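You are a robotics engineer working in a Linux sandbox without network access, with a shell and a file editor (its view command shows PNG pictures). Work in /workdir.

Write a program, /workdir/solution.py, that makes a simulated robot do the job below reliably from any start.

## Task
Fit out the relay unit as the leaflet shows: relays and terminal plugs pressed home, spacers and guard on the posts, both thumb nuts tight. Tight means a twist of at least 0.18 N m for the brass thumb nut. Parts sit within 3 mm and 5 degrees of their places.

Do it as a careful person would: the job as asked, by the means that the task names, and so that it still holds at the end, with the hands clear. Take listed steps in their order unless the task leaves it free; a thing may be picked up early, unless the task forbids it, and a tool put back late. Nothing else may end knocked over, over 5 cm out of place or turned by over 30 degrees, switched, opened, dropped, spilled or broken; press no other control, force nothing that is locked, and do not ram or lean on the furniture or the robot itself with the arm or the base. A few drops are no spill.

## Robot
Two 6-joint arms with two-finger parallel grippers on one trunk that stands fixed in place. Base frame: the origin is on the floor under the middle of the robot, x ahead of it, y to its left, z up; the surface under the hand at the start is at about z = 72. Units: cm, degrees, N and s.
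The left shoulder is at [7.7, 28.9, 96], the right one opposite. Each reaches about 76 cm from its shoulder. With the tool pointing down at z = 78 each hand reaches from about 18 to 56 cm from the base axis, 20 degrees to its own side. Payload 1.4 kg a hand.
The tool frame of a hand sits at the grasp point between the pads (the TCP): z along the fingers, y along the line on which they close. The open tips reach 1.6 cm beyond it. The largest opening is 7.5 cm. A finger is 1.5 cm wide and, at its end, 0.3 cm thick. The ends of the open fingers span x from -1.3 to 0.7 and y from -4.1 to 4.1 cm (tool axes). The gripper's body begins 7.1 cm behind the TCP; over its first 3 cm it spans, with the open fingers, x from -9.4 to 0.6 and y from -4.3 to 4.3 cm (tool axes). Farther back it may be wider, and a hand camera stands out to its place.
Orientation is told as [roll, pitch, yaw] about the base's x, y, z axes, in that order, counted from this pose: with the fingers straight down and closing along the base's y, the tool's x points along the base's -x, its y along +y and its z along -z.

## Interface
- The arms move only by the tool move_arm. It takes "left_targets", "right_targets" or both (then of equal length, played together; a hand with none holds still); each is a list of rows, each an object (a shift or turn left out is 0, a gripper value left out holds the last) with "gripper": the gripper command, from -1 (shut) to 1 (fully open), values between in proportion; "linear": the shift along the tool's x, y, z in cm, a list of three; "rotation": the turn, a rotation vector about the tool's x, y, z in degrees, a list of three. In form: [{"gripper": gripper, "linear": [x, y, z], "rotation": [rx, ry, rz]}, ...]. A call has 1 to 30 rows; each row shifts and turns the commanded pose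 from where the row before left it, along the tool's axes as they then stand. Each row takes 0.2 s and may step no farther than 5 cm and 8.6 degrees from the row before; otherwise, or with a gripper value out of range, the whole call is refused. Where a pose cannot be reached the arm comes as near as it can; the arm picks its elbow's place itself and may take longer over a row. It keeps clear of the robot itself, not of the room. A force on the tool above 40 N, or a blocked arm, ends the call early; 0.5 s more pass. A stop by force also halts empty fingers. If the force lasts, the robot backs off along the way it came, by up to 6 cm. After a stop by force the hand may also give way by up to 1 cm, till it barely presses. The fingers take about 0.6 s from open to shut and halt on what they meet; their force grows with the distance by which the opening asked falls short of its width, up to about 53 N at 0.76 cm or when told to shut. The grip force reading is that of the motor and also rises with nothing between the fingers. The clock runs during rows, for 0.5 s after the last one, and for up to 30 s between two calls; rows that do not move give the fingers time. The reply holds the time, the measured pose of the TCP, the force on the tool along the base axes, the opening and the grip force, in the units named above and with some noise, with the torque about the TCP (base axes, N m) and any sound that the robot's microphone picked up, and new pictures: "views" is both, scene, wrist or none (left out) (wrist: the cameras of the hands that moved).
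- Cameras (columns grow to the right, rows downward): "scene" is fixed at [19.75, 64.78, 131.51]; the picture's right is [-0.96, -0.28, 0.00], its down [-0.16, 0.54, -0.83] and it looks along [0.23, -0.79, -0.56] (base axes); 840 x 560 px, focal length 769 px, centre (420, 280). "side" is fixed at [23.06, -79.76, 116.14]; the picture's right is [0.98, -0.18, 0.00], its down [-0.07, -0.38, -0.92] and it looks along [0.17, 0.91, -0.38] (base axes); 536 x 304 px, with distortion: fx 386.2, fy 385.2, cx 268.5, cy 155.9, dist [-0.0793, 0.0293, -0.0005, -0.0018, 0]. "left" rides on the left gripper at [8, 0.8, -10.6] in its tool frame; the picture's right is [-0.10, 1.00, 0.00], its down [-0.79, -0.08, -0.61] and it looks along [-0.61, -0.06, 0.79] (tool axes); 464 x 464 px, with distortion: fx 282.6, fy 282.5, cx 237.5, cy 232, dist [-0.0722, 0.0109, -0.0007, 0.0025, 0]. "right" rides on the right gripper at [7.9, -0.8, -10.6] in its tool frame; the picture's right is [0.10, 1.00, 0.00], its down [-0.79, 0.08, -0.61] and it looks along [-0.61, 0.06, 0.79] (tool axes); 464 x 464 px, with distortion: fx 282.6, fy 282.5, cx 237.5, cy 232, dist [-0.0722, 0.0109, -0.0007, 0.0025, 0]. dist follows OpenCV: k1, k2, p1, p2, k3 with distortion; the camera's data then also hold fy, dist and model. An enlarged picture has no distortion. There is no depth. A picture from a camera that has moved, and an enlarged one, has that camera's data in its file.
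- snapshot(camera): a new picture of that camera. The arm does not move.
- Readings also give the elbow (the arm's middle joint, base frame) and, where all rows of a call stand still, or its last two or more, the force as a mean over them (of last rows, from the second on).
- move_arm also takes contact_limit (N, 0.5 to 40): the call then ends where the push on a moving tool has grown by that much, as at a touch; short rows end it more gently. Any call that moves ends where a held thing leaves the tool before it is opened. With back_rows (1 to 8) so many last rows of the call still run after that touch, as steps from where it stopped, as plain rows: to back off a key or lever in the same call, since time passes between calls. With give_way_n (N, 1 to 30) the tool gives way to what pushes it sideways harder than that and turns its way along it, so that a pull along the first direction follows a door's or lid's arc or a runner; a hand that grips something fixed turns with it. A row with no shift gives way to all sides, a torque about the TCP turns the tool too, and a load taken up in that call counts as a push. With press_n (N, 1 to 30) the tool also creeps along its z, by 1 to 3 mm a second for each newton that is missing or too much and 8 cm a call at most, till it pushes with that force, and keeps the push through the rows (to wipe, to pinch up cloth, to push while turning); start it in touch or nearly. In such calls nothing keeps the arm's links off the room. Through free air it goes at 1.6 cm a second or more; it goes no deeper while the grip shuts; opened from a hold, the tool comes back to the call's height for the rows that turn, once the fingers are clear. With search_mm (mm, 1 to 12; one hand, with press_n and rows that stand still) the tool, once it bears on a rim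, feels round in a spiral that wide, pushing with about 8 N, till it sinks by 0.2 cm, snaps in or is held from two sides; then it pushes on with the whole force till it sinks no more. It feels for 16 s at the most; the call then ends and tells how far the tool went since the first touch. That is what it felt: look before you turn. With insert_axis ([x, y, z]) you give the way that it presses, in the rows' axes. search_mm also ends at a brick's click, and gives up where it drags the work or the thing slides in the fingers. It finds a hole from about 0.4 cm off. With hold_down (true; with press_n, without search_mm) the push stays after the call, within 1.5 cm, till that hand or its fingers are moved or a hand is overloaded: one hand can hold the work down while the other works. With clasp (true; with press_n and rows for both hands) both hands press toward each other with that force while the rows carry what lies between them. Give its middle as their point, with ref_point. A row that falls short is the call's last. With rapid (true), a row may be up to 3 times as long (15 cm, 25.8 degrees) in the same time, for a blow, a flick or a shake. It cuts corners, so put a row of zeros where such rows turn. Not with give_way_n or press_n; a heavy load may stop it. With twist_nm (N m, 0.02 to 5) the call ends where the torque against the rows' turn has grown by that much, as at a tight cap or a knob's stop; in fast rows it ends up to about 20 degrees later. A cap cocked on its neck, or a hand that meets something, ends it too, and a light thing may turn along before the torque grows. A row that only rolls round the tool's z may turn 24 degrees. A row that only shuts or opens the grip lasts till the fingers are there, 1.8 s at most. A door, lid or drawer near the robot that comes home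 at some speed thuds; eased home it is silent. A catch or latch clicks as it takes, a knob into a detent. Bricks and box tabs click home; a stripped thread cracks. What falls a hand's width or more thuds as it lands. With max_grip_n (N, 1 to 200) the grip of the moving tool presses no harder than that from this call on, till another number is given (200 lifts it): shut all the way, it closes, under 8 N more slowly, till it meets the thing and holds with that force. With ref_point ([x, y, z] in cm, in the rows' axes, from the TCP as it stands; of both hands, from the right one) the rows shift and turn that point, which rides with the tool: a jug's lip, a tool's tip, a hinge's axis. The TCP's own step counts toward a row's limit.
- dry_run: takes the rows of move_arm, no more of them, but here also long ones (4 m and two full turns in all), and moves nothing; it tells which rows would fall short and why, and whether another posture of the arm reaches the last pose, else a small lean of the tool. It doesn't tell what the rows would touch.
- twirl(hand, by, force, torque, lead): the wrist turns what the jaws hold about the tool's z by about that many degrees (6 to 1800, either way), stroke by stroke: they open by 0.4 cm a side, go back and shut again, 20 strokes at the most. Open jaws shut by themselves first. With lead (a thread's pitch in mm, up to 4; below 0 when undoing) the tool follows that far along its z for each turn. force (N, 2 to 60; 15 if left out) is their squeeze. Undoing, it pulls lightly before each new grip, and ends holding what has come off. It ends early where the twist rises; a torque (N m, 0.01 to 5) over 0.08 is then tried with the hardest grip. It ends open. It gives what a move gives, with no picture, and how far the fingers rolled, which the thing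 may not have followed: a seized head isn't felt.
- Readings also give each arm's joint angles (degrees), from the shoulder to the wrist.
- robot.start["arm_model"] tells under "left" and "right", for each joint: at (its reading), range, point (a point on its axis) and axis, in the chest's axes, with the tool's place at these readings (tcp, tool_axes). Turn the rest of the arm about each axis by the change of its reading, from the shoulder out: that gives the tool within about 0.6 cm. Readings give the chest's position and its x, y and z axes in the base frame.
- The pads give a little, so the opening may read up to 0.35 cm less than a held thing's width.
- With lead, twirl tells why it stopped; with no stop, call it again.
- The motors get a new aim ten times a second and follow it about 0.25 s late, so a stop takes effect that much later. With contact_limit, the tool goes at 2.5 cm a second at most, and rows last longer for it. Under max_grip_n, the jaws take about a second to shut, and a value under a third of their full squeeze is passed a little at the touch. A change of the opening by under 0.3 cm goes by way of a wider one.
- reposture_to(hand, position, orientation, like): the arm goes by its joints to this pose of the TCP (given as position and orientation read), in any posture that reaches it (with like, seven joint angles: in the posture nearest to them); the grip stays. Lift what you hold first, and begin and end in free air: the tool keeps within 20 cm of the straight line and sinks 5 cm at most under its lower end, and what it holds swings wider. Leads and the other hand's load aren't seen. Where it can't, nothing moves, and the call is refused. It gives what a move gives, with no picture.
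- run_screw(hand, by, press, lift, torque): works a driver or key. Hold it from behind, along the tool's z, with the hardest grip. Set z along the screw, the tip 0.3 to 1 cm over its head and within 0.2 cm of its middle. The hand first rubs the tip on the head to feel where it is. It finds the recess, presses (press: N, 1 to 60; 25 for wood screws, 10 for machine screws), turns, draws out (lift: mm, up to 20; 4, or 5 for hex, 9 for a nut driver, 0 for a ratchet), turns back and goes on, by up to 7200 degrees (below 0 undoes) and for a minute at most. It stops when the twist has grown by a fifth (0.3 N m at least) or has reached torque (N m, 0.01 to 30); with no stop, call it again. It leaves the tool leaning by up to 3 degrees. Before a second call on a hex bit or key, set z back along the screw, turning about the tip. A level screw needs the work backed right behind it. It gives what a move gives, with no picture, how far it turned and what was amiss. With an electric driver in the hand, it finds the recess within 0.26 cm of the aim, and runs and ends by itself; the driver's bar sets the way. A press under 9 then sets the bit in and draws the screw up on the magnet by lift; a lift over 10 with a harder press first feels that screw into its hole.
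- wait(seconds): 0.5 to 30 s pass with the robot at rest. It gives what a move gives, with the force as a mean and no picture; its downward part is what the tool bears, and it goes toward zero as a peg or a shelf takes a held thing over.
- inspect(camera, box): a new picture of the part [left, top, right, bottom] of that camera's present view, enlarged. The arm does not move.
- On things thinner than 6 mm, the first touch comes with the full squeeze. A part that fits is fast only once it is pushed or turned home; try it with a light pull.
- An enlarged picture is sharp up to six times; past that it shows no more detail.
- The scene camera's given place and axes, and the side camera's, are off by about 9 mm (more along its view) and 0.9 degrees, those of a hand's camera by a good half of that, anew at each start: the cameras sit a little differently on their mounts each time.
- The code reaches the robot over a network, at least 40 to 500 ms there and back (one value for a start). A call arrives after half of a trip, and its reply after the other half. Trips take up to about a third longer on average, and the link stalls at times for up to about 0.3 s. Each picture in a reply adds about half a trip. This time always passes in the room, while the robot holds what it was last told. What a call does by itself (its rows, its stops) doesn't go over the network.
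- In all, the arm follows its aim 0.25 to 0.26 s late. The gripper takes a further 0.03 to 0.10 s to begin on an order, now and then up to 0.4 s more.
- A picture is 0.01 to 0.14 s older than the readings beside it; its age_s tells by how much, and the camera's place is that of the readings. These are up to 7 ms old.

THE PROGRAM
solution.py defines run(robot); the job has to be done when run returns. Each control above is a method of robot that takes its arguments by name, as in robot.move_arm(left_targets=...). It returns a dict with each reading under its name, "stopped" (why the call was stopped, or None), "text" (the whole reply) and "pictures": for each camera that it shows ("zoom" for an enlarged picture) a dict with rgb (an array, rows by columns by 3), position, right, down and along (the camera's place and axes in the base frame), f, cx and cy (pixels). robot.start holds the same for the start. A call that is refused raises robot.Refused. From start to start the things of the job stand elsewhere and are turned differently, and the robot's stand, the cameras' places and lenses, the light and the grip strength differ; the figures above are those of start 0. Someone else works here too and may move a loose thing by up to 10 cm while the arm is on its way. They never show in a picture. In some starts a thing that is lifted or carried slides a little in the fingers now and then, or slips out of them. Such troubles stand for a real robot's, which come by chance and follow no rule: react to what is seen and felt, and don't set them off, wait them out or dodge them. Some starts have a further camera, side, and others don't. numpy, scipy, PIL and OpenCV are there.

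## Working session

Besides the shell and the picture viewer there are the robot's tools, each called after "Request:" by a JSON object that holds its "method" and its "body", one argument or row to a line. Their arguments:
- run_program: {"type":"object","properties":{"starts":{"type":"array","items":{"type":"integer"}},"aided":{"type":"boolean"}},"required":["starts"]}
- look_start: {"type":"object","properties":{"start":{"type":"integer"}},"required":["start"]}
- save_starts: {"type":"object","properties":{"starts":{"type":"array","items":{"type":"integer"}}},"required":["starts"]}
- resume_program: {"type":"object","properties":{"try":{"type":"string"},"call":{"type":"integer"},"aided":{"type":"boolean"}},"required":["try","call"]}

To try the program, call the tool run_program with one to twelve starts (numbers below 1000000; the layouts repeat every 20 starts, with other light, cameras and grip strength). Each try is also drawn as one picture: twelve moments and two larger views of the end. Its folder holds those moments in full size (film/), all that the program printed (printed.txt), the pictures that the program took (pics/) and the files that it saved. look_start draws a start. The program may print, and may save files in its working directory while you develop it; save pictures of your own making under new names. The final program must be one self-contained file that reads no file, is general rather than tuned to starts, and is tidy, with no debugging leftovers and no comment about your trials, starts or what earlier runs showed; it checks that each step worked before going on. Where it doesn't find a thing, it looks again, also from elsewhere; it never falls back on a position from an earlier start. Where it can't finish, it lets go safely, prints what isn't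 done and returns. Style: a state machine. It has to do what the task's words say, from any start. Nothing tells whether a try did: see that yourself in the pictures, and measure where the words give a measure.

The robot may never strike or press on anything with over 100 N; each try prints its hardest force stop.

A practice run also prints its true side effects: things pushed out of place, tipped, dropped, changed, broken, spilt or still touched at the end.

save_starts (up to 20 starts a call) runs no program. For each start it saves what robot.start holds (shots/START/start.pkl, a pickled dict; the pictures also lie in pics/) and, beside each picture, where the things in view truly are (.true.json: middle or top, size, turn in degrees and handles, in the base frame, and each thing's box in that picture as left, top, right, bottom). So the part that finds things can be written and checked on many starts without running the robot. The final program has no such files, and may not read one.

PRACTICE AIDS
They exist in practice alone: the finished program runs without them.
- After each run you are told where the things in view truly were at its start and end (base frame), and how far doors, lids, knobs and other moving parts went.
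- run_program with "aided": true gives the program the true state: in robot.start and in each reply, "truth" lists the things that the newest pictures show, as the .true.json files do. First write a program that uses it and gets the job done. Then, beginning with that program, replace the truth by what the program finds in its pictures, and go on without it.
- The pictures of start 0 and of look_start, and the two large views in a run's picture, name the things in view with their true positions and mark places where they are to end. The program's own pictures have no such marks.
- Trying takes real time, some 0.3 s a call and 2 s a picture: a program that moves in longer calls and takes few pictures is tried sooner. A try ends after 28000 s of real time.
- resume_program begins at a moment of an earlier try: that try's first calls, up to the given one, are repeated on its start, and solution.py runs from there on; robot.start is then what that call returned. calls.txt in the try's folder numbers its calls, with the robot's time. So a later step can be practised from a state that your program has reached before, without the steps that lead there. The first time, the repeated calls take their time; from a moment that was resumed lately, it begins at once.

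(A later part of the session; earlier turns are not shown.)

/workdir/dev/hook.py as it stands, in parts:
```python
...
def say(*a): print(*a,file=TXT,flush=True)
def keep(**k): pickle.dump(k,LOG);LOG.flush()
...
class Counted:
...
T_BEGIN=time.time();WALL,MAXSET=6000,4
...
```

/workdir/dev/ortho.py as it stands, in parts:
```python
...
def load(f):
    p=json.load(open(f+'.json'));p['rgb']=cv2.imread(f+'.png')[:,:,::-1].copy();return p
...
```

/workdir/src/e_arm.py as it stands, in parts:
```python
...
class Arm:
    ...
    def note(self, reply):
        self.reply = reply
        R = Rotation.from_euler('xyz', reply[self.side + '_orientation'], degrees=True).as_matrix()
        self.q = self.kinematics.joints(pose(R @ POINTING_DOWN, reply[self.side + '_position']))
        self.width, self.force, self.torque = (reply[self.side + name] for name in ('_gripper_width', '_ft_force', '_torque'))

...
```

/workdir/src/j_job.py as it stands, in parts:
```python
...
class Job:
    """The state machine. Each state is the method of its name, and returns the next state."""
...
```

```bash
cd /workdir; ls dev | tr '\n' ' '; echo; ls shots | head -50 | tr '\n' ' '; echo; cat dev/build.py; cat dev/rp.py; cat dev/smoke.sh; df -h /workdir | tail -1; du -sh runs
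```

```text
__pycache__ a.txt arm19.pkl b.txt ba.py brd.py build.py cal1.py cal2.py cal3.py cal3b.py cal4.py cal5.py col1.py core.py core0.py dv.py ef.py exp1.py exp2.py exp3.py exp4.py exp5.py exp6.py exp7.py exp8.py f1.py f2.py f3.py f4.py g1.py hook.py k1.py k2.py k3.py k4.py k5.py kin.py lint.py main.py mf.py mont.py mounts.pkl mp.py mu.py ortho.py pk.py r1.py r2.py r3.py r4.py r5.py rb.py rp.py sc.py show.py smoke.sh src_017 st.py sv.py t1.py t10.py t11.py t12.py t13.py t14.py t15.py t16.py t17.py t18.py t19.py t2.py t20.py t21.py t22.py t23.py t24.py t25.py t26.py t27.py t28.py t29.py t3.py t30.py t31.py t32.py t33.py t34.py t35.py t36.py t37.py t4.py t5.py t6.py t7.py t8.py t9.py t9b.py truth.py unit.pkl 
0 1 10 11 12 13 14 15 16 17 18 19 2 235 3 4 5 6 7 8 9 
import glob,sys,os,re
os.chdir('/workdir')
src=''.join(open(f).read() for f in sorted(glob.glob('src/*.py')))
open('dev/core.py','w').write(src)
if 'final' in sys.argv:
    open('solution.py','w').write(re.sub(r'(?m)^ *say\(.*\n','',src))
elif len(sys.argv)>1:
    open('solution.py','w').write(src+''.join('\n\n'+open(f).read() for f in sys.argv[1:]))
"offline: restore checkpoints, serve logged pictures"
import sys,os,re,glob,pickle,time
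G={'__name__':'sol'};os.makedirs('/tmp/rp',exist_ok=True);here=os.getcwd();src=open('core.py').read()+open('hook.py').read();os.chdir('/tmp/rp');exec(src,G);os.chdir(here)
globals().update({k:v for k,v in G.items() if not k.startswith('__')})
OUT=[]
G['say']=lambda *a:OUT.append(' '.join(map(str,a)))
def load(run):
    out=[]
    with open(f'{run}/log.pkl','rb') as f:
        while True:
            try: out.append(pickle.load(f))
            except EOFError: return out
def view_of(l):
    v=View(dict(rgb=cv2.imdecode(l['png'],1),f=l['f'],cx=l['c'][0]+.5,cy=l['c'][1]+.5),l['T'],l['grey']);v.n=l['n'];v.obstruct(finger_shape(l['width']),l['tool']);return v
def serve(arm,P,ns):
    ns=list(ns);arm.q,arm.width=P[ns[0]]['q'],P[ns[0]]['width']
    arm.look=lambda *a:view_of(P[ns.pop(0)])
def job_of(run,n):
    job=pickle.load(open(f'{run}/cp{n}.pkl','rb'))[1][0];b=job.bench
    new={k.name:k for k in list_kinds()}
    for k in b.kinds: k.__dict__.update(new[k.name].__dict__)
    b.unit,b.panel,b.fixture=unit_shape(),leaflet_shape(),unit_shape(True)
    for p in b.parts:
        if p.seat is not None: b.mount(p,p.seat)
    return job
def sections(run):
    sec=[]
    for l in open(run+'/out.txt'):
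        if l.startswith('## '): sec.append([l.strip(),None,[]])
        elif l.startswith('checkpoint'): sec[-1][1]=int(l.split()[1])
        else: sec[-1][2].append(l.rstrip())
    return sec
# loads solution.py and runs it up to the first robot call
mkdir -p /tmp/smoke && cd /tmp/smoke && rm -f * && python3 - <<'P'
import runpy,pickle,ast,builtins
src=open('/workdir/solution.py').read()
g=runpy.run_path('/workdir/solution.py')
tree=ast.parse(src);defined=set(dir(builtins))
for n in ast.walk(tree):
    if isinstance(n,ast.Name) and not isinstance(n.ctx,ast.Load): defined.add(n.id)
    if isinstance(n,(ast.FunctionDef,ast.ClassDef)): defined.add(n.name)
    if isinstance(n,ast.arg): defined.add(n.arg)
    if isinstance(n,ast.alias): defined.add((n.asname or n.name).split('.')[0])
    if isinstance(n,ast.ExceptHandler) and n.name: defined.add(n.name)
print('undefined',{n.id for n in ast.walk(tree) if isinstance(n,ast.Name) and n.id not in defined})
attrs={n.attr for n in ast.walk(tree) if isinstance(n,ast.Attribute) and not isinstance(n.ctx,ast.Load)}|defined
print('unknown attrs',{n.attr for n in ast.walk(tree) if isinstance(n,ast.Attribute) and isinstance(n.value,ast.Name) and n.value.id in('self','arm','bench','part','kind','view','hold','fit','shape') and n.attr not in attrs})
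class Stop(BaseException): pass
class R:
    start=pickle.load(open('/workdir/shots/1/start.pkl','rb'))
    class Refused(Exception): pass
    def move_arm(s,**k): raise Stop
try: g['run'](R())
except Stop: print('reached first move')
P
/dev/vda        252G   11G   71G  14% /
9.1G	runs
```

```bash
cd /workdir; cat src/d_kin.py; sed -n 1,120p src/b_models.py
```

```text
# ---------------------------------------------------------------- kinematics

class Kinematics:
    """Closed-form kinematics in the joints azimuth, shoulder, elbow, wrist pitch, wrist yaw and roll."""

    MASSES = (1.5, 1.0, 0.45, 0.4, 0.7)

    def __init__(self, start, side):
        model = start['arm_model'][side]
        real = [0, 1, 3, 4, 5, 6]
        chest = np.array(start['chest position'])
        points, axes = np.array(model['point'])[real] + chest, unit(np.array(model['axis'])[real])
        tool = pose(Rotation.from_matrix(np.array(model['tool_axes']).T).as_matrix(), model['tcp'] + chest)
        wrist = points[5] + axes[5] * ((points[4] - points[5]) @ axes[5])
        self.base = np.r_[points[0, :2], points[1, 2]]
        self.offset = norm(points[1] - self.base)
        self.links = norm(np.diff([points[1], points[2], points[3], wrist], axis=0))
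        self.wrist = apply(inverse(tool), wrist)
        signs = np.array([axes[0, 2], -1, 1, 1, 1, 1])
        limits = (np.array(model['range'])[real] - np.array(model['at'])[real, None]) * signs[:, None]
        limits = np.sort(limits, axis=1) + self.joints(tool)[:, None]
        limits[2, 0] = 0
        limits[4:] = np.outer(np.ptp(limits[4:], axis=1) / 2, (-1, 1))
        self.low, self.high = limits.T

    def joints(self, T):
        """Joint angles for tool poses; the elbow angle is negative where a pose is too far."""
        upper, fore, hand = self.links
        R = T[..., :3, :3]
        wrist = T[..., :3, 3] + R @ self.wrist - self.base
        azimuth = np.arctan2(wrist[..., 1], wrist[..., 0])
        c, s = np.cos(azimuth)[..., None], np.sin(azimuth)[..., None]
        out, across, up = c * R[..., 0, :] + s * R[..., 1, :], c * R[..., 1, :] - s * R[..., 0, :], R[..., 2, :]
        pitch = np.arctan2(out[..., 2], -up[..., 2])
        ahead = np.cos(pitch)[..., None] * out + np.sin(pitch)[..., None] * up
        r = norm(wrist[..., :2]) - self.offset - hand * np.sin(pitch)
        h = wrist[..., 2] + hand * np.cos(pitch)
        cosine = (r * r + h * h - upper ** 2 - fore ** 2) / (2 * upper * fore)
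        elbow = np.where(cosine < 1, np.arccos(np.clip(cosine, -1, 1)), 1 - cosine)
        shoulder = np.arctan2(h, r) + np.arctan2(fore * np.sin(elbow), upper + fore * np.cos(elbow))
        return np.stack([azimuth, shoulder, elbow, shoulder - elbow - pitch, np.arcsin(np.clip(across[..., 2], -1, 1)),
                         np.arctan2(ahead[..., 1], -ahead[..., 0])], -1) / RAD

    def chain(self, q):
        """The tool pose, and a point and the axis of each joint."""
        azimuth, shoulder, elbow, wrist, yaw, roll = np.moveaxis(np.asarray(q) * RAD, -1, 0)[..., None]
        out, across = np.cos(azimuth) * EX + np.sin(azimuth) * EY, np.cos(azimuth) * EY - np.sin(azimuth) * EX
        pitch = shoulder - elbow - wrist
        along, ahead = np.sin(pitch) * out - np.cos(pitch) * EZ, np.cos(pitch) * out + np.sin(pitch) * EZ
        p1 = self.base + self.offset * out
        p2 = p1 + self.links[0] * (np.cos(shoulder) * out + np.sin(shoulder) * EZ)
        p3 = p2 + self.links[1] * (np.cos(shoulder - elbow) * out + np.sin(shoulder - elbow) * EZ)
        p4 = p3 + self.links[2] * along
        z, side = np.cos(yaw) * along + np.sin(yaw) * across, np.cos(yaw) * across - np.sin(yaw) * along
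        R = np.stack([np.sin(roll) * side - np.cos(roll) * ahead, np.cos(roll) * side + np.sin(roll) * ahead, z], -1)
        points = np.stack([self.base + 0 * out, p1, p2, p3, p4, p4], -2)
        axes = np.stack([EZ + 0 * out, -across, across, across, ahead, z], -2)
        return pose(R, p4 - R @ self.wrist), points, axes

    def tool(self, q):
        return self.chain(q)[0]

    def torques(self, q, point, force):
        """Torque on each joint (N m) of a force, in base axes, at a point in the tool frame."""
        T, points, axes = self.chain(q)
        return np.cross(axes, apply(T, point) - points) @ force / 100

    def load(self, q):
        """Torque of the arm's own weight on each joint (N m)."""
        T, points, axes = self.chain(q)
        hand = T[..., :3, 3] + T[..., :3, :3] @ (-3, 0, -9)
        ends = np.concatenate([points[..., 1:, :], hand[..., None, :]], -2)
        centres = (ends[..., :-1, :] + ends[..., 1:, :]) / 2
        centres[..., -1, :] = hand
        borne = np.triu(np.ones((6, 6)))[:, 1:] * self.MASSES
        lever = borne @ centres - borne.sum(1)[:, None] * points
        return (np.cross(lever, -0.0981 * EZ) * axes).sum(-1)

    def room(self, q):
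        """How far the nearest joint is from its limit."""
        return np.minimum(q - self.low, self.high - q).min(-1)


class Calibration:
    """Where the tool and its camera truly are in the work frame, learnt from sightings of the unit.

    The parameters are joint offsets, the joints' sag under load, the pose of the arm's base and that of the hand.
    """

    ORIGIN = np.array([48.0, -3.0, 73.96])
    USUAL = np.ravel([(-0.1, 0.7, 0, 0, 0.4, 0.2), (0, 0.066, 0.196, 0.5, 0, 0),
                      (0, 0, -0.68, -0.26, -0.97, 0), (0, 0, -0.3, -0.45, 0, 0)])
    SIGMA = np.ravel([(0.4, 0.25, 0.3, 2, 2, 2.5), (0.01, 0.02, 0.04, 0.25, 0.5, 0.01),
                      (4, 4, 0.3, 0.3, 0.25, 0.5), (0.4, 0.4, 0.7, 0.5, 0.5, 0.5)])

    def __init__(self, kinematics, mount):
        self.kinematics, self.mount = kinematics, mount
        self.sigma = self.SIGMA.copy()
        self.x, self.covariance = self.USUAL, np.diag(self.sigma ** 2)
        self.sightings = []

    def frame(self, x):
        base = self.kinematics.base
        return pose(p=base - self.ORIGIN) @ twist(x[12:18]) @ pose(p=-base)

    def in_base(self, points):
        return apply(inverse(self.frame(self.x)), points)

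    def bend(self, q, x):
        return x[:6] + x[6:12] * self.kinematics.load(q)

    def hand(self, x):
        return self.mount @ twist(x[18:]) @ inverse(self.mount)

    def tool(self, q, x=None):
        x = self.x if x is None else x
        return self.frame(x) @ self.kinematics.tool(q + self.bend(q, x)) @ self.hand(x)

    def camera(self, q, x=None):
        return self.tool(q, x) @ self.mount

    def joints(self, T):
        """The joint readings at which the tool is at T."""
        q = self.kinematics.joints(inverse(self.frame(self.x)) @ T @ inverse(self.hand(self.x)))
        return q - self.bend(q - self.bend(q, self.x), self.x)

    def slopes(self, q):
        """How the unit seems to shift and turn with each parameter."""
        camera = self.camera(q)
        return np.stack([untwist(camera @ inverse(self.camera(q, self.x + step))) / 1e-3
                         for step in np.eye(24) * 1e-3], -1)

    def slack(self, q):
        """Covariance of what the parameters cannot explain."""
        twists = spread(np.eye(4), self.tool(q)[:3, 3], np.eye(3), [0.07] * 3, [0.15] * 3)
        return twists @ twists.T

    def doubt(self, q):
        """Twists by which the unit may seem to be off in a picture taken at q."""
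        J = self.slopes(q)
        return np.linalg.cholesky(J @ self.covariance @ J.T + self.slack(q))

    def add(self, q, camera, information):
        noise = np.linalg.inv(3 * information + 1e-3 * np.eye(6)) + self.slack(q)
        self.sightings.append((q, camera, np.linalg.inv(np.linalg.cholesky(noise))))
        self.solve()

    def solve(self):
        q, cameras, whiten = map(np.array, zip(*self.sightings))
        for k in range(3):
            miss = (whiten @ untwist(self.camera(q) @ inverse(cameras))[..., None])[..., 0]
            trust = 1 / (1 + (miss ** 2).sum(1) / 20) if k else np.ones(len(q))
            J = whiten @ self.slopes(q)
            self.covariance = np.linalg.inv(np.einsum('n,nij,nik', trust, J, J) + np.diag(self.sigma ** -2))
            pull = np.einsum('n,nij,ni', trust, J, miss) + (self.USUAL - self.x) / self.sigma ** 2
            self.x = self.x + self.covariance @ pull

    def fix_mount(self, mount):
        self.mount, self.sigma[18:] = mount, (0.07, 0.08, 0.12, 0.15, 0.1, 0.2)
        self.solve()


# -------------------------------------------------------------------- shapes

def rectangle(x0, x1, y0, y1, z):
    return np.array([(x0, y0, z), (x1, y0, z), (x1, y1, z), (x0, y1, z)], float)


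def circle(x, y, z, radius, corners=16):
    a = np.arange(corners) * 2 * np.pi / corners
    return np.c_[x + radius * np.cos(a), y + radius * np.sin(a), np.full(corners, z)]


def rounded(half_x, half_y, radius, z):
    a = (np.arange(4)[:, None] * 90 + np.linspace(0, 90, 4)).ravel() * RAD
    corners = np.repeat([(1, 1), (-1, 1), (-1, -1), (1, -1)], 4, axis=0) * (half_x - radius, half_y - radius)
    return np.c_[corners + radius * np.c_[np.cos(a), np.sin(a)], np.full(16, z)]


def face_planes(points):
    planes = ConvexHull(points).equations
    return planes[np.unique(planes.round(4), axis=0, return_index=True)[1]]


def scatter(polygon, count):
    """Evenly spread points on a convex polygon."""
    a, b = polygon[1:-1] - polygon[0], polygon[2:] - polygon[0]
    share = np.r_[0, np.cumsum(norm(np.cross(a, b)) + 1e-12)]
    place = np.interp((np.arange(count) + 0.5) / max(count, 1) * share[-1], share, np.arange(len(share)))
    k, far, side = place.astype(int), np.sqrt(place % 1)[:, None], (np.arange(count)[:, None] * 0.618034 + 0.5) % 1
    return polygon[0] + far * (a[k] * side + b[k] * (1 - side))


def area_vector(polygon):
    return np.cross(polygon, np.roll(polygon, -1, 0)).sum(0) / 2


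class Shape:
    """A rigid thing as a camera sees it: edges, coloured spots on its surface, and convex solids."""

    def __init__(self, grain=0.2):
        self.grain = grain
        self.solids, self.lines, self.spots, self.variants = [], [], [], [self]

    def include(self, other, T, density=1.0):
        """Adds another shape at the pose T, with its points that much thinned out."""
        R = T[:3, :3]
        self.lines += [(apply(T, a), apply(T, b), R @ left, R @ right, blended, length * density)
                       for a, b, left, right, blended, length in other.lines]
        self.spots += [(apply(T, p), R @ normal, colour, area / density ** 2)
                       for p, normal, colour, area in other.spots[::round(density ** -2)]]
        self.solids += [(apply(T, corners), planes @ inverse(T)) for corners, planes in other.solids]
        return self

    def line(self, a, b, left, right, blended=False):
        self.lines.append((a, b, left, right, blended, norm(b - a) / (0.6 * self.grain)))

    def face(self, polygon, normal, colour, weight=1.0, fineness=1.0):
        area = norm(area_vector(polygon))
        if colour and area > 0.01:
            count = max(1, round(area * fineness / self.grain ** 2))
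            self.spots += [(p, normal, colour, weight * area / count) for p in scatter(polygon, count)]

    def loft(self, rings, colour, top=None, smooth=False, blended=(), unseen=()):
        """A convex solid through rings of corners. Smooth sides and blended rings show only as an outline."""
        rings = np.array(rings, float)
        count, centre = rings.shape[1], rings.mean((0, 1))

        def outward(polygon, tint):
            normal = unit(area_vector(polygon))
            normal *= np.sign(normal @ (polygon.mean(0) - centre))
            self.face(polygon, normal, tint)
            return normal

        sides = [[outward(np.array([a[i - 1], a[i], b[i], b[i - 1]]), colour) for i in range(count)]
                 for a, b in zip(rings, rings[1:])]
        normals = [[outward(rings[0], top or colour)] * count] + sides + [[outward(rings[-1], top or colour)] * count]
        for k, ring in enumerate(rings):
            for i in range(count):
                if k not in unseen:
                    self.line(ring[i - 1], ring[i], normals[k][i], normals[k + 1][i], k in blended)
                if k < len(sides):
                    self.line(ring[i], rings[k + 1][i], sides[k][i], sides[k][(i + 1) % count], smooth)
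        self.solids.append((rings.reshape(-1, 3), face_planes(rings.reshape(-1, 3))))

    def block(self, x0, x1, y0, y1, z0, z1, colour, **options):
        self.loft([rectangle(x0, x1, y0, y1, z) for z in (z0, z1)], colour, **options)

    def rod(self, x, y, z0, z1, radius, colour, corners=24, **options):
        self.loft([circle(x, y, z, radius, corners) for z in (z0, z1)], colour, smooth=True, **options)

    def mark(self, polygon, normal, colour, weight=2.0):
        """A flat patch of another colour."""
        polygon = np.array(polygon, float)
        inward = np.cross(area_vector(polygon), np.roll(polygon, -1, 0) - polygon)
        if self.spots:
            offsets = np.array([spot[0] for spot in self.spots])[:, None] - polygon
            covered = ((offsets * inward).sum(-1) > 0).all(1) & (abs(offsets[:, 0] @ normal) < 0.1)
            self.spots = [spot for spot, gone in zip(self.spots, covered) if not gone]
        self.face(polygon, normal, colour, weight, 2)
        for i in range(len(polygon)):
            self.line(polygon[i - 1], polygon[i], normal, normal)

    def finish(self):
        a, b, left, right, blended, length = map(np.array, zip(*self.lines))
        counts = np.maximum(1, np.round(length)).astype(int)
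        k = np.repeat(np.arange(len(a)), counts)
        along = np.concatenate([(np.arange(c) + 0.5) / c for c in counts])[:, None]
        self.edge, self.tangent = a[k] + (b - a)[k] * along, unit(b - a)[k]
        self.edge_normals, self.blended = np.stack([left[k], right[k]]), blended[k]
        self.edge_weight = np.minimum(1, length / counts)[k]
        self.corners = np.concatenate([corners for corners, _ in self.solids] or [self.edge])
        self.bounds = np.array([self.corners.min(0), self.corners.max(0)])
        self.centre, self.radius = self.bounds.mean(0), norm(np.ptp(self.bounds, axis=0)) / 2
        if self.spots:
            spot, normal, colour, area = map(np.array, zip(*self.spots))
            bare = np.flatnonzero(~self.hides(spot + 0.03 * normal, spot + 0.04 * normal))
            bare = np.random.default_rng(0).permutation(bare)
            self.spot, self.spot_normal, self.spot_area = spot[bare], normal[bare], area[bare]
            self.colours, self.spot_colour = np.unique(colour[bare], return_inverse=True)
```

Request:
{"method": "save_starts", "body": {
  "starts": [313]
}}

```text
shots/313: start.pkl, pics/000_scene.true.json, pics/000_right.true.json, pics/000_left.true.json, pics/000_side.true.json
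```

```bash
cd /workdir; cat > dev/r6.py <<'E'
def run(robot):
    import traceback
    now=robot.start
    c=Counted(robot);c.start=pickle.load(open('/workdir/shots/313/start.pkl','rb'))
    keep(kind='start',start={k:v for k,v in c.start.items() if k!='pictures'})
    job=Job(c)
    for arm in job.bench.arms:
        arm.note(now);arm.goal=arm.q
    try: job.run()
    except SystemExit: say('DEV LIMIT')
    except Exception: say(traceback.format_exc());raise
    say('cpu %.0f wall %.0f'%(time.process_time(),time.time()-T_BEGIN))
E
python3 dev/build.py dev/hook.py dev/r6.py
```

```text
(no output)
```

Request:
{"method": "resume_program", "body": {
  "try": "032_start313",
  "call": 483
}}

```text
start 313: the program ran to its end; ended at 1708 s after 238 calls; force stops 0; side effects: none; picture: runs/034_start313/film.png
truly, at the start (base frame, cm): white spacer middle [57.3, 19.5, 74.4], turned -104.0 degrees; white spacer middle [34.5, 0.5, 75.3], turned 146.0 degrees; relay guard middle [34.2, -14.3, 74.6], turned -87.0 degrees; yellow relay middle [36.5, 13.3, 75.0], turned -177.0 degrees; yellow relay middle [46.2, -12.7, 75.0], turned 28.0 degrees; yellow relay middle [42.0, 21.9, 74.1], turned -107.0 degrees; orange terminal plug middle [23.8, 4.7, 73.0], turned 170.0 degrees; green terminal plug middle [27.6, 15.8, 73.9], turned -60.0 degrees; blue terminal plug middle [50.3, -23.4, 73.9], turned 74.0 degrees; brass thumb nut middle [26.6, -11.8, 73.5], turned 66.0 degrees; brass thumb nut middle [45.8, -18.9, 73.5], turned -162.0 degrees; relay unit middle [43.7, -0.3, 76.7], turned -90.0 degrees; relay unit leaflet middle [61.7, -5.4, 86.5], turned -92.0 degrees
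truly, at the end (base frame, cm): white spacer middle [53.9, 0.6, 72.6], turned -171.0 degrees; white spacer middle [45.5, -7.1, 76.5], turned 176.0 degrees; relay guard middle [34.2, -14.3, 74.6], turned -87.0 degrees; yellow relay middle [45.5, 3.4, 76.5], turned -90.0 degrees; yellow relay middle [45.5, -0.4, 76.5], turned -90.0 degrees; yellow relay middle [45.5, -4.1, 76.5], turned -90.0 degrees; orange terminal plug middle [40.8, 4.7, 75.1], turned -90.0 degrees; green terminal plug middle [40.8, 0.2, 75.1], turned -90.0 degrees; blue terminal plug middle [40.8, -4.9, 75.1], turned -90.0 degrees; brass thumb nut middle [26.6, -11.8, 73.5], turned 66.0 degrees; brass thumb nut middle [45.8, -18.9, 73.5], turned -162.0 degrees
Not done: a seat without its spacer, a seat without its spacer, a seat without its guard, a seat without its nut, a seat without its nut
```

```bash
cd /workdir; grep -v '^travel\|^checkpoint\|^  unit' runs/034_start313/out.txt | cut -c1-220 | head -150
```

```text
## PREPARE None clock 1058
pic 0 right unit [-3.37 3.65 0.61 -0.12 -3.55 0.80] sup 0.80 match 0.51 seen 1019 surprise 2.4 cpu 0.05
pic 1 right unit [-0.08 0.01 0.08 0.03 -0.06 -0.00] sup 0.78 match 0.48 seen 890 surprise 0.9 cpu 0.10
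pic 2 right unit [0.12 -0.36 -0.07 -0.15 -0.02 -0.10] sup 0.82 match 0.50 seen 865 surprise 2.0 cpu 0.10
pic 3 UNIT NOT SEEN
pic 4 right unit [-0.10 -0.32 -0.16 0.09 0.13 -0.04] sup 0.67 match 0.46 seen 797 surprise 1.5 cpu 0.11
pic 5 right unit [0.20 -0.10 0.11 -0.10 -0.05 -0.02] sup 0.70 match 0.46 seen 814 surprise 1.1 cpu 0.11
pic 6 right unit [-0.02 0.00 -0.05 0.04 0.06 0.02] sup 0.75 match 0.53 seen 888 surprise 0.6 cpu 0.12
mount True [-0.29 -0.42 0.02 0.41 0.02 0.29] x [-0.18 0.70 0.06 2.68 2.01 0.46 0.00 0.06 0.20 0.53 0.04 -0.00 5.91 -2.89 -0.88 -0.22 -1.00 -0.12]
pic 7 left unit [-3.70 1.75 -0.27 -1.87 -0.26 1.68] sup 0.72 match 0.55 seen 1024 surprise 2.0 cpu 0.05
pic 8 left unit [-0.19 -0.08 -0.18 -0.06 0.17 -0.04] sup 0.62 match 0.47 seen 996 surprise 1.6 cpu 0.11
pic 9 left unit [-0.06 0.18 -0.01 0.01 -0.01 0.05] sup 0.57 match 0.50 seen 885 surprise 0.9 cpu 0.10
pic 10 left unit [0.04 0.32 -0.13 0.28 -0.14 0.09] sup 0.65 match 0.49 seen 1008 surprise 2.5 cpu 0.11
pic 11 left unit [0.26 0.02 -0.11 -0.00 -0.13 -0.02] sup 0.56 match 0.49 seen 851 surprise 1.6 cpu 0.10
pic 12 left unit [0.16 0.12 -0.09 0.14 -0.07 -0.02] sup 0.64 match 0.45 seen 810 surprise 1.5 cpu 0.10
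pic 13 left unit [0.08 0.16 -0.01 0.16 0.07 0.04] sup 0.54 match 0.49 seen 849 surprise 1.5 cpu 0.11
mount True [-0.06 0.11 -1.05 0.14 -0.14 -0.00] x [-0.38 0.72 0.06 1.22 2.24 1.04 0.00 0.06 0.20 0.51 -0.02 0.00 5.17 -2.94 -0.88 -0.53 -0.94 -0.44]
leaflet [11.42 -4.89 -1.95 0.01 -0.10 -1.57] sup 0.79 match 0.51
spots guard 0.90 [-9.60 -13.80 0.60] -0.14 [7.60 2.00 -0.80]
spots guard -0.14 [7.60 2.00 -0.80]
spots relay 0.12 [2.80 -0.90 1.10] 0.09 [2.20 -3.20 2.20] 0.28 [2.30 4.00 2.20] 0.40 [1.10 -3.60 3.10] 0.16 [1.70 4.30 3.10] -0.35 [2.90 -18.40 -0.40] -0.06 [-17.50 -11.70 0.20]
spots relay 0.16 [2.80 -0.90 1.10] 0.01 [2.20 -3.20 2.20] 0.28 [2.30 4.00 2.20] 0.16 [1.70 4.30 3.10] -0.35 [2.90 -18.40 -0.40] -0.06 [-17.50 -11.70 0.20]
spots relay 0.16 [2.80 -0.90 1.10] 0.01 [2.20 -3.20 2.20] 0.00 [1.70 4.30 3.10] -0.35 [2.90 -18.40 -0.40] -0.06 [-17.50 -11.70 0.20]
spots relay 0.00 [2.20 -3.20 2.20] 0.00 [1.70 4.30 3.10] -0.35 [2.90 -18.40 -0.40] -0.06 [-17.50 -11.70 0.20]
spots nut 0.59 [2.30 -18.50 -0.50] 0.65 [-16.90 -11.40 -0.50]
spots nut 0.59 [2.30 -18.50 -0.50]
spots spacer 0.61 [10.20 1.00 -1.30] 0.13 [-18.90 24.40 -1.30] 0.12 [-19.10 24.30 -1.10] 0.12 [5.20 24.50 -1.50] 0.13 [3.50 24.60 -1.50] 0.06 [18.00 23.90 0.50] 0.10 [-6.00 24.70 -1.80] 0.10 [-9.30 24.60 -1.40]
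spots spacer 0.13 [-18.90 24.40 -1.30] 0.12 [-19.10 24.30 -1.10] 0.12 [5.20 24.50 -1.50] 0.13 [3.50 24.60 -1.50] 0.06 [18.00 23.90 0.50] 0.10 [-6.00 24.70 -1.80] 0.10 [-9.30 24.60 -1.40]
spots spacer 0.13 [-18.90 24.40 -1.30] 0.12 [-19.10 24.30 -1.10] 0.06 [5.20 24.50 -1.50] 0.06 [18.00 23.90 0.50] 0.10 [-6.00 24.70 -1.80] 0.10 [-9.30 24.60 -1.40]
## CHOOSE None clock 1115
## EXAMINE relay clock 1115
examine relay [14, 15] [1.92 -3.70 1.05 0.06 -0.51 -0.20] sup 0.87 match 0.80 lead 1.70
  seated [-0.08 -0.01 0.16 0.33 -0.60 -0.12] sup 0.87 match 0.82 pic 17
## CHOOSE relay clock 1130
## EXAMINE relay clock 1130
examine relay [18, 19] [1.89 0.03 1.00 0.04 -0.08 -0.13] sup 0.87 match 0.79 lead 1.70
  seated [-0.05 -0.00 0.13 0.34 -0.24 0.04] sup 0.89 match 0.80 pic 21
## CHOOSE relay clock 1141
## EXAMINE relay clock 1141
examine relay [22, 23] [1.86 3.76 1.04 -1.30 -0.54 -0.21] sup 0.86 match 0.76 lead 1.65
  seated [-0.06 0.01 0.13 -0.96 -0.62 -0.37] sup 0.87 match 0.79 pic 25
## CHOOSE relay clock 1153
## SURVEY relay clock 1153
  find unit (array([-0.04, 0.04, 0.02, 0.03, -0.02, 0.21]), np.float64(0.8253132571233442))
leads orange plug 0.71 [-2.90 4.90 1.00]
spots guard 0.91 [-9.40 -13.90 0.70]
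spots nut 0.74 [2.30 -18.30 -0.30] 0.55 [-16.80 -11.40 -0.50]
spots nut 0.55 [-16.80 -11.40 -0.50]
spots spacer 0.60 [10.10 1.10 -1.00] 0.18 [-10.10 24.30 -1.30] 0.06 [-4.70 24.40 -1.30] 0.15 [19.20 24.60 -1.70] 0.15 [18.10 24.70 -1.90] 0.06 [-4.10 25.20 -1.30] 0.11 [-18.70 24.60 -1.40] 0.04 [-21.60 -29.60 0.50]
spots spacer 0.18 [-10.10 24.30 -1.30] 0.06 [-4.70 24.40 -1.30] 0.15 [19.20 24.60 -1.70] 0.15 [18.10 24.70 -1.90] 0.06 [-4.10 25.20 -1.30] 0.11 [-18.70 24.60 -1.40] 0.04 [-21.60 -29.60 0.50]
spots spacer 0.06 [-4.70 24.40 -1.30] 0.15 [19.20 24.60 -1.70] 0.15 [18.10 24.70 -1.90] 0.06 [-4.10 25.20 -1.30] 0.11 [-18.70 24.60 -1.40] 0.04 [-21.60 -29.60 0.50]
## CHOOSE relay clock 1199
## EXAMINE orange plug clock 1199
examine orange plug [36, 37] [-3.01 5.13 -0.07 0.59 -0.10 -0.10] sup 0.96 match 0.83 lead 0.07
examine orange plug [36, 37, 38] [-2.99 5.11 -0.06 0.27 -0.17 -0.14] sup 0.93 match 0.82 lead 0.08
examine orange plug [36, 37, 38, 39] [-2.95 5.08 -0.07 0.22 -0.07 -0.33] sup 0.93 match 0.83 lead 0.17
  seated [-0.08 0.03 -0.16 -0.05 -0.06 -0.97] sup 0.98 match 0.87 pic 41
## CHOOSE orange plug clock 1226
## SURVEY orange plug clock 1226
  find unit (array([0.10, -0.16, 0.07, 0.03, -0.02, 0.03]), np.float64(0.8528035367695613))
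leads green plug 0.75 [-2.90 0.70 1.10] 0.31 [0.20 -6.10 -0.30] 0.31 [0.40 6.40 0.40] 0.30 [-0.30 6.40 0.30] 0.29 [-0.50 5.00 0.60] 0.29 [-0.10 -6.10 -0.20]
spots guard 0.92 [-9.50 -13.90 0.70] 0.28 [16.30 1.80 -0.30]
spots guard 0.28 [16.30 1.80 -0.30]
spots nut 0.72 [2.30 -18.40 -0.20] 0.61 [-16.90 -11.50 -0.50]
spots nut 0.61 [-16.90 -11.50 -0.50]
spots spacer 0.62 [10.00 0.80 -1.00] 0.05 [-6.50 24.40 -1.10] 0.04 [-20.40 -32.10 0.10] 0.13 [19.00 24.80 -2.00] 0.04 [-16.00 -32.00 0.10] 0.12 [-18.40 24.50 -1.40] 0.11 [-10.40 24.50 -1.30] 0.04 [-14.50 -32.10 0.10]
spots spacer 0.05 [-6.50 24.40 -1.10] 0.04 [-20.40 -32.10 0.10] 0.13 [19.00 24.80 -2.00] 0.04 [-16.00 -32.00 0.10] 0.12 [-18.40 24.50 -1.40] 0.11 [-10.40 24.50 -1.30] 0.04 [-14.50 -32.10 0.10]
spots spacer 0.05 [-6.50 24.40 -1.10] 0.04 [-20.40 -32.10 0.10] 0.04 [-16.00 -32.00 0.10] 0.12 [-18.40 24.50 -1.40] 0.11 [-10.40 24.50 -1.30] 0.04 [-14.50 -32.10 0.10]
## CHOOSE orange plug clock 1275
## EXAMINE green plug clock 1275
examine green plug [52, 53] [-2.87 0.48 -0.10 -0.69 -0.88 -0.10] sup 0.88 match 0.81 lead 0.09
examine green plug [52, 53, 54] [-2.84 0.46 -0.12 -0.32 -0.89 0.13] sup 0.91 match 0.78 lead 0.08
examine green plug [52, 53, 54, 55] [-2.80 0.47 -0.13 -0.45 -0.76 0.23] sup 0.92 match 0.80 lead 0.16
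  seated [-0.00 -0.03 -0.05 -0.73 -0.25 0.63] sup 0.94 match 0.88 pic 57
## CHOOSE green plug clock 1304
## SURVEY green plug clock 1304
  find unit (array([-0.09, -0.01, 0.04, 0.01, -0.04, 0.36]), np.float64(0.8563577510718583))
leads blue plug 0.65 [-3.00 -4.70 1.00]
spots guard 0.93 [-9.50 -14.10 0.70]
spots nut 0.72 [2.30 -18.40 -0.30] 0.61 [-16.90 -11.50 -0.50]
spots nut 0.61 [-16.90 -11.50 -0.50]
spots spacer 0.54 [10.30 3.00 0.60] 0.20 [-7.90 24.50 -1.50] -0.02 [0.60 25.60 -1.30] 0.12 [22.30 24.70 0.40] 0.12 [18.00 24.70 -2.00] 0.13 [-17.90 24.20 -1.10] -0.07 [4.40 25.60 0.40] 0.13 [-19.40 24.30 -1.30]
spots spacer 0.20 [-7.90 24.50 -1.50] -0.02 [0.60 25.60 -1.30] 0.12 [22.30 24.70 0.40] 0.12 [18.00 24.70 -2.00] 0.13 [-17.90 24.20 -1.10] -0.07 [4.40 25.60 0.40] 0.13 [-19.40 24.30 -1.30]
spots spacer -0.02 [0.60 25.60 -1.30] 0.12 [22.30 24.70 0.40] 0.12 [18.00 24.70 -2.00] 0.13 [-17.90 24.20 -1.10] -0.07 [4.40 25.60 0.40] 0.13 [-19.40 24.30 -1.30]
## CHOOSE green plug clock 1354
## EXAMINE blue plug clock 1354
examine blue plug [68, 69] [-2.99 -4.49 -0.00 0.43 -0.43 -0.10] sup 0.95 match 0.81 lead 0.15
  seated [-0.06 0.00 0.03 0.03 -0.24 -0.33] sup 0.92 match 0.83 pic 71
## CHOOSE blue plug clock 1366
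## EXAMINE spacer clock 1366
examine spacer [72, 73] [9.87 3.50 -1.64 70.38 62.07 -50.47] sup 0.97 match 0.85 lead 1.76
## PICK spacer clock 1379
  total inf
## MAKE_ROOM spacer clock 1379
## CHOOSE spacer clock 1379
## EXAMINE spacer clock 1379
examine spacer [74, 75] [-6.01 27.19 -0.17 26.08 -141.12 28.38] sup 0.21 match 0.54 lead 0.08
examine spacer [74, 75, 76] [-7.33 25.04 -3.68 -40.57 -30.52 -18.81] sup 0.15 match 0.56 lead 0.20
## SURVEY spacer clock 1409
  find unit (array([-0.11, 0.04, -0.01, 0.02, -0.04, 0.22]), np.float64(0.8438721325112869))
leads spacer 0.69 [1.80 -6.60 2.50] 0.67 [1.50 -6.70 2.70] 0.36 [1.60 -5.40 4.50] 0.20 [2.00 -1.70 4.70] 0.12 [1.90 2.10 4.90] 0.11 [-4.70 -4.40 -1.10] 0.05 [-4.80 6.00 -0.90] 0.03 [4.50 -3.70 -1.40] -0.04 [-5.00 -1.20 -
spots guard 0.92 [-9.50 -14.00 0.70] -0.09 [11.00 1.50 0.70]
spots guard -0.09 [11.00 1.50 0.70]
spots nut 0.73 [2.20 -18.40 -0.30] 0.55 [-16.90 -11.40 -0.40]
spots nut 0.55 [-16.90 -11.40 -0.40]
spots spacer 0.60 [10.00 0.80 -1.10] 0.06 [-5.20 24.40 -1.20] 0.18 [-10.10 24.50 -1.40] 0.05 [-3.50 25.20 -1.40] 0.15 [18.40 24.60 -1.80] 0.13 [17.40 24.50 -1.70] -0.07 [5.00 25.70 0.40] 0.10 [-19.10 24.30 -1.30]
spots spacer 0.06 [-5.20 24.40 -1.20] 0.18 [-10.10 24.50 -1.40] 0.05 [-3.50 25.20 -1.40] 0.15 [18.40 24.60 -1.80] 0.13 [17.40 24.50 -1.70] -0.07 [5.00 25.70 0.40] 0.10 [-19.10 24.30 -1.30]
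spots spacer 0.04 [-5.20 24.40 -1.20] 0.05 [-3.50 25.20 -1.40] 0.15 [18.40 24.60 -1.80] 0.13 [17.40 24.50 -1.70] -0.07 [5.00 25.70 0.40] 0.10 [-19.10 24.30 -1.30]
## CHOOSE spacer clock 1456
## EXAMINE spacer clock 1456
examine spacer [87, 88] [-6.50 26.25 -1.87 -106.00 1.48 130.46] sup 0.17 match 0.49 lead 0.17
examine spacer [87, 88, 89] [-9.51 24.94 -3.50 -51.33 26.98 107.51] sup 0.19 match 0.45 lead 0.23
## CHOOSE spacer clock 1482
## EXAMINE spacer clock 1482
examine spacer [90, 91] [9.88 3.20 -1.69 75.16 53.52 -41.86] sup 0.91 match 0.88 lead 1.65
## PICK spacer clock 1495
  total inf
## MAKE_ROOM spacer clock 1495
## CHOOSE spacer clock 1495
## EXAMINE spacer clock 1495
examine spacer [92, 93] [10.72 -1.58 -1.71 -84.86 43.58 55.75] sup 0.95 match 0.90 lead 1.73
## PICK spacer clock 1510
  total inf
## MAKE_ROOM spacer clock 1510
## CHOOSE spacer clock 1510
## EXAMINE spacer clock 1510
examine spacer [94, 95] [10.61 -1.53 -1.62 -73.13 70.18 80.77] sup 0.92 match 0.89 lead 1.70
## PICK spacer clock 1527
  total inf
## MAKE_ROOM spacer clock 1527
## CHOOSE spacer clock 1527
## EXAMINE spacer clock 1527
examine spacer [96, 97] [10.75 -1.76 -1.61 -80.43 55.93 66.89] sup 0.93 match 0.91 lead 1.74
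## PICK spacer clock 1543
  total inf
## MAKE_ROOM spacer clock 1543
## CHOOSE spacer clock 1543
## EXAMINE spacer clock 1543
examine spacer [98, 99] [10.01 3.24 -1.64 77.56 48.88 -36.62] sup 0.95 match 0.90 lead 1.70
## PICK spacer clock 1558
  total inf
## MAKE_ROOM spacer clock 1558
## CHOOSE spacer clock 1558
## EXAMINE spacer clock 1558
examine spacer [100, 101] [9.83 3.26 -1.62 67.91 65.97 -54.55] sup 0.92 match 0.91 lead 1.73
## PICK spacer clock 1574
  total inf
## MAKE_ROOM spacer clock 1574
## CHOOSE spacer clock 1574
## EXAMINE spacer clock 1574
```

```bash
cd /workdir; ls runs/034_start313 | head -30 | tr '\n' ' '; ls runs/034_start313/pics | head -20 | tr '\n' ' '; ls runs/034_start313/pics | wc -l; head -3 runs/034_start313/calls.txt; ls -d runs/033*; sed -n 120,270p src/b_models.py; sed -n 1,94p src/a_geometry.py
```

```text
calls.txt cp100.pkl cp111.pkl cp132.pkl cp138.pkl cp142.pkl cp150.pkl cp171.pkl cp178.pkl cp182.pkl cp186.pkl cp190.pkl cp194.pkl cp198.pkl cp202.pkl cp206.pkl cp210.pkl cp214.pkl cp218.pkl cp222.pkl cp226.pkl cp230.pkl cp29.pkl cp35.pkl cp41.pkl cp47.pkl cp68.pkl cp79.pkl film film.png 539_zoom.json 539_zoom.png 541_zoom.json 541_zoom.png 543_zoom.json 543_zoom.png 545_zoom.json 545_zoom.png 547_zoom.json 547_zoom.png 549_zoom.json 549_zoom.png 552_zoom.json 552_zoom.png 555_zoom.json 555_zoom.png 557_zoom.json 557_zoom.png 559_zoom.json 559_zoom.png 236
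1 4.4 s move_arm
2 6.3 s move_arm
3 6.8 s inspect
            self.colours, self.spot_colour = np.unique(colour[bare], return_inverse=True)
        return self

    def hides(self, points, eye):
        """Which points have a solid between them and the eye."""
        hidden = np.zeros(len(points), bool)
        for _, planes in self.solids:
            a = points @ planes[:, :3].T + planes[:, 3] + 0.012
            b = eye @ planes[:, :3].T + planes[:, 3] + 0.012
            t = a / np.where(a == b, 1e-12, a - b)
            enter = np.where(a > 0, np.where(b <= 0, t, 2), 0).max(1)
            hidden |= enter < np.where((a <= 0) & (b > 0), t, 1).min(1)
        return hidden


# ----------------------------------------------------------- the job's things
# The work frame has its origin in the middle of the circuit board's top, x away from the robot and z up.
# A part's frame has its origin in the middle of the face it is seated on, and the work frame's axes once fitted.

TABLE_Z, BOARD_Z = -1.96, -1.06
TABLE = (-21.2, 27.5, -31.7, 24.2)
BOARD = (-17.17, 6.63, -24.86, 19.86)
SOCKET_X, SOCKET_YS, SOCKET_Z = 1.8, (-3.7, 0.0, 3.7), 1.0
RELAY_PINS = ((-0.8, 0.65), (-0.8, -0.65), (0.8, 0.35), (0.8, -0.35))
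HEADER_X, HEADER_PITCH, HEADER_Z = -2.89, 0.875, 0.77
HEADERS = {'orange': (5.0, 2), 'green': (0.5, 3), 'blue': (-4.6, 4)}
POST_X, POST_YS, POST_Z, SHOULDER_Z = 1.8, (-6.8, 6.8), 6.6, 5.35
SPACER_HEIGHT, GUARD_THICKNESS, NUT_HEIGHT, THREAD = 4.9, 0.35, 1.3, 0.62
LEAFLET_WIDTH, LEAFLET_TOP = 42.0, np.array([8.8, 0.0, 29.0])


def header_offsets(ways):
    return (np.arange(ways) - (ways - 1) / 2) * HEADER_PITCH


def unit_shape(board=False):
    """The bare relay unit, alone or where it first stands on its wooden board."""
    s = Shape(1.2)
    if board:
        s.block(*BOARD, TABLE_Z, BOARD_Z, None, unseen=(0,))
        s.face(rectangle(*BOARD, BOARD_Z), EZ, 'wood', 0.15, 0.25)
    s.grain = 0.45
    s.block(-5.28, 5.28, -8.48, 8.48, BOARD_Z, -0.58, None)
    s.block(-4.8, 4.8, -8.0, 8.0, -0.16, 0.0, None, unseen=(0,))
    s.face(rectangle(-4.8, 4.8, -8.0, 8.0, 0.0), EZ, 'circuit', 1.0, 0.5)
    for y in SOCKET_YS:
        s.block(SOCKET_X - 1.4, SOCKET_X + 1.4, y - 1.1, y + 1.1, 0.0, SOCKET_Z, 'dark')
    for colour, (y, ways) in HEADERS.items():
        half = ways * HEADER_PITCH / 2 + 0.38
        s.mark(rectangle(HEADER_X - 0.97, HEADER_X + 0.97, y - half, y + half, 0.0), EZ, colour)
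        for offset in header_offsets(ways):
            s.rod(HEADER_X, y + offset, 0.1, HEADER_Z, 0.13, None, 12, unseen=(0, 1))
    for y in POST_YS:
        s.rod(POST_X, y, 0.0, POST_Z - 0.25, 0.3, None, unseen=(0, 1))
        for x in (-4.09, 4.09):
            s.mark(circle(x, 7.29 * np.sign(y), 0.06, 0.355), EZ, None)
    return s.finish()


def relay_shape():
    s, height, radius = Shape(), 3.375, 0.14
    s.block(-1.33, 1.33, -1.03, 1.03, 0.0, 0.417, 'dark')
    rings = [rounded(1.35 - radius * (1 - c), 1.05 - radius * (1 - c), radius * max(c, 0.05), height - radius * (1 - up))
             for c, up in ((1, 0), (0.866, 0.5), (0.5, 0.866), (0, 1))]
    s.loft([rounded(1.35, 1.05, radius, 0.417)] + rings, 'yellow', smooth=True, blended=(1, 2, 3, 4), unseen=(0,))
    s.spots = [spot for spot in s.spots if spot[0][2] < height - radius]
    s.mark(rectangle(-0.5, 1.27, -0.852, 0.852, height), EZ, 'pale', 1.3)
    s.block(-1.137, -0.697, -0.394, 0.394, height, height + 0.085, None)
    s.face(rectangle(-1.137, -0.697, -0.394, 0.394, height + 0.085), EZ, 'red', 4.0, 2)
    for x, y in RELAY_PINS:
        s.loft([circle(x, y, z, r, 12) for z, r in ((0, 0.14), (-0.6, 0.14), (-0.72, 0.04))], None,
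               smooth=True, blended=(1, 2), unseen=(0,))
    return s.finish()


def plug_shape(colour):
    s, ways = Shape(0.17), HEADERS[colour][1]
    half = ways * HEADER_PITCH / 2 + 0.15
    s.block(-0.75, 0.75, -half, half, 0.0, 2.0, colour)
    for y in header_offsets(ways):
        s.mark(circle(0, y, 2.035, 0.266), EZ, 'grey', 3.0)
        s.mark([(-0.75, y + side, z) for side, z in ((-0.25, 1.08), (0.25, 1.08), (0.25, 1.65), (-0.25, 1.65))],
               -EX, 'black', 3.0)
    return s.finish()


def spacer_shape():
    s = Shape(0.17)
    s.rod(0, 0, 0, SPACER_HEIGHT, 0.712, 'pale')
    for z, normal in ((0, -EZ), (SPACER_HEIGHT, EZ)):
        s.mark(circle(0, 0, z, 0.347), normal, None)
    return s.finish()


def nut_shape():
    """The nut counts as round; its variants have the corners of its rim turned every way."""
    s = Shape(0.17)
    s.rod(0, 0, 0, 0.4, 0.7, 'tarnish', unseen=(1,))
    s.rod(0, 0, 0.4, NUT_HEIGHT, 1.3, 'tarnish', 12, top='brass')
    for z, normal in ((0, -EZ), (NUT_HEIGHT, EZ)):
        s.mark(circle(0, 0, z, 0.335), normal, None)
    s.variants += [Shape().include(s, turn(EZ, yaw)).finish() for yaw in range(5, 30, 5)]
    return s.finish()


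def guard_shape():
    s = Shape(0.4)
    s.block(-1.88, 1.88, -7.985, 7.985, 0.0, GUARD_THICKNESS, None, top='metal')
    for x in (-1.88, 1.73):
        s.block(x, x + 0.15, -5.8, 5.8, -0.74, 0.0, None, unseen=(1,))
    for y in POST_YS:
        s.mark(circle(0, y, GUARD_THICKNESS, 0.375, 24), EZ, None)
    return s.finish()


def leaflet_shape():
    """The leaflet's panel and the table round its foot, from the middle of its lower edge."""
    s, half = Shape(0.7), LEAFLET_WIDTH / 2
    up = unit(LEAFLET_TOP)
    normal = np.cross(up, EY)
    s.face(np.array([-half * EY, half * EY, half * EY + up, up - half * EY]), normal, 'pale', 0.5)
    s.face(rectangle(-1, 0, -half, half, 0), EZ, 'table', 0.5)
    s.line(-half * EY, half * EY, normal, normal)
    for side in (-1, 1):
        end, inside = side * half * EY, side * (half - 1.5) * EY
        s.face(np.array([end, inside, inside + 4 * up, end + 4 * up]), normal, 'pale', 3.0, 4)
        s.face(rectangle(0, 4, side * half, side * (half + 1.5), 0), EZ, 'table', 3.0, 4)
        s.line(end, end + 20 * up, normal, normal)
    corners = np.array([edge + side * half * EY for edge in (0 * up, LEAFLET_TOP, 15 * EX) for side in (-1, 1)])
    s.solids.append((corners, face_planes(corners)))
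    return s.finish()


def finger_shape(opening):
    """Both fingers in the tool frame, with the edges that the hand's camera sees against the background."""
    outline = np.array([(0.58, 2.154, -4.5), (0.561, 0.762, -1.1), (0.58, 0.274, 1.6), (0.58, 0, 1.6),
                        (-0.555, 0.009, 1.6), (-2.0, 0.022, 0), (-3.87, 0.153, -2)])
    tip = np.r_[outline[1:6], [(0.58, 0, -1.1), (-0.555, 0.274, 1.6), (-2.0, 0.5, 0), (-3.0, 0, -1.1), (-3.0, 0.76, -1.1)]]
    root = np.r_[tip[tip[:, 2] == -1.1], rectangle(-6.5, 0.58, 0, 2.154, -4.5), rectangle(-9.4, 0.58, 0, 2.4, -5.8)]
    s = Shape(0.25)
    for side in (-1, 1):
        line, *solids = ((points + EY * opening / 2) * (1, side, 1) for points in (outline, tip, root))
        for a, b in zip(line, line[1:]):
            s.line(a, b, EX, EX)
        s.solids += [(corners, face_planes(corners)) for corners in solids]
    body = np.r_[rectangle(-9.4, 0.7, -6.2, 6.2, -5.8), rectangle(-9.4, 0.7, -6.2, 6.2, -10)]
    s.solids.append((body, face_planes(body)))
    return s.finish()
import enum

import cv2
import numpy as np
from scipy.spatial import ConvexHull
from scipy.spatial.transform import Rotation

cv2.setNumThreads(1)

# ------------------------------------------------------------------ geometry
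# Lengths are in cm and angles in degrees. A pose is a 4 x 4 matrix; most helpers take stacks of them.

EX, EY, EZ = np.eye(3)
RAD = np.pi / 180
POINTING_DOWN = np.diag([-1.0, 1.0, -1.0])


def norm(v):
    return np.linalg.norm(v, axis=-1)


def unit(v):
    v = np.asarray(v, float)
    return v / np.maximum(norm(v), 1e-12)[..., None]


def rotation(vector):
    vector = np.asarray(vector, float)
    return Rotation.from_rotvec(vector.reshape(-1, 3) * RAD).as_matrix().reshape(vector.shape[:-1] + (3, 3))


def rotation_vector(T):
    R = T[..., :3, :3]
    return Rotation.from_matrix(R.reshape(-1, 3, 3)).as_rotvec().reshape(R.shape[:-1]) / RAD


def pose(R=np.eye(3), p=(0.0, 0.0, 0.0)):
    R, p = np.asarray(R, float), np.asarray(p, float)
    T = np.zeros(np.broadcast_shapes(R.shape[:-2], p.shape[:-1]) + (4, 4))
    T[..., :3, :3], T[..., :3, 3], T[..., 3, 3] = R, p, 1
    return T


def shift(x=0.0, y=0.0, z=0.0):
    return pose(p=(x, y, z))


def turn(axis, angle):
    return pose(rotation(np.multiply.outer(angle, axis)))


def inverse(T):
    R = np.swapaxes(T[..., :3, :3], -1, -2)
    return pose(R, -(R @ T[..., :3, 3:])[..., 0])


def apply(T, points):
    moved = np.asarray(points) @ np.swapaxes(T[..., :3, :3], -1, -2)
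    return moved + (T[..., None, :3, 3] if T.ndim > 2 else T[:3, 3])


def twist(x):
    x = np.asarray(x, float)
    return pose(rotation(x[..., 3:]), x[..., :3])


def untwist(T):
    return np.concatenate([T[..., :3, 3], rotation_vector(T)], -1)


def inverse_twists(T):
    """The matrix that turns small twists in the outer frame into twists in the frame of T."""
    R = T[:3, :3].T
    return np.block([[R, R @ np.cross(T[:3, 3], np.eye(3)) * RAD], [np.zeros((3, 3)), R]])


def gap(A, B):
    """Distance and angle between two poses."""
    x = untwist(inverse(A) @ B)
    return norm(x[..., :3]), norm(x[..., 3:])


def angle_between(a, b):
    return np.arccos(np.clip((unit(a) * unit(b)).sum(-1), -1, 1)) / RAD


def swing(a, b):
    """The smallest rotation that takes direction a to direction b."""
    return rotation(unit(np.cross(a, b)) * angle_between(a, b)[..., None])


def tool_pose(position, yaw=0.0, lean=0.0):
    """A tool that points down, leans toward its camera and is turned about the vertical."""
    return pose(rotation(EZ * yaw) @ rotation(-EY * lean) @ POINTING_DOWN, position)ls: cannot access 'runs/033*': No such file or directory
```

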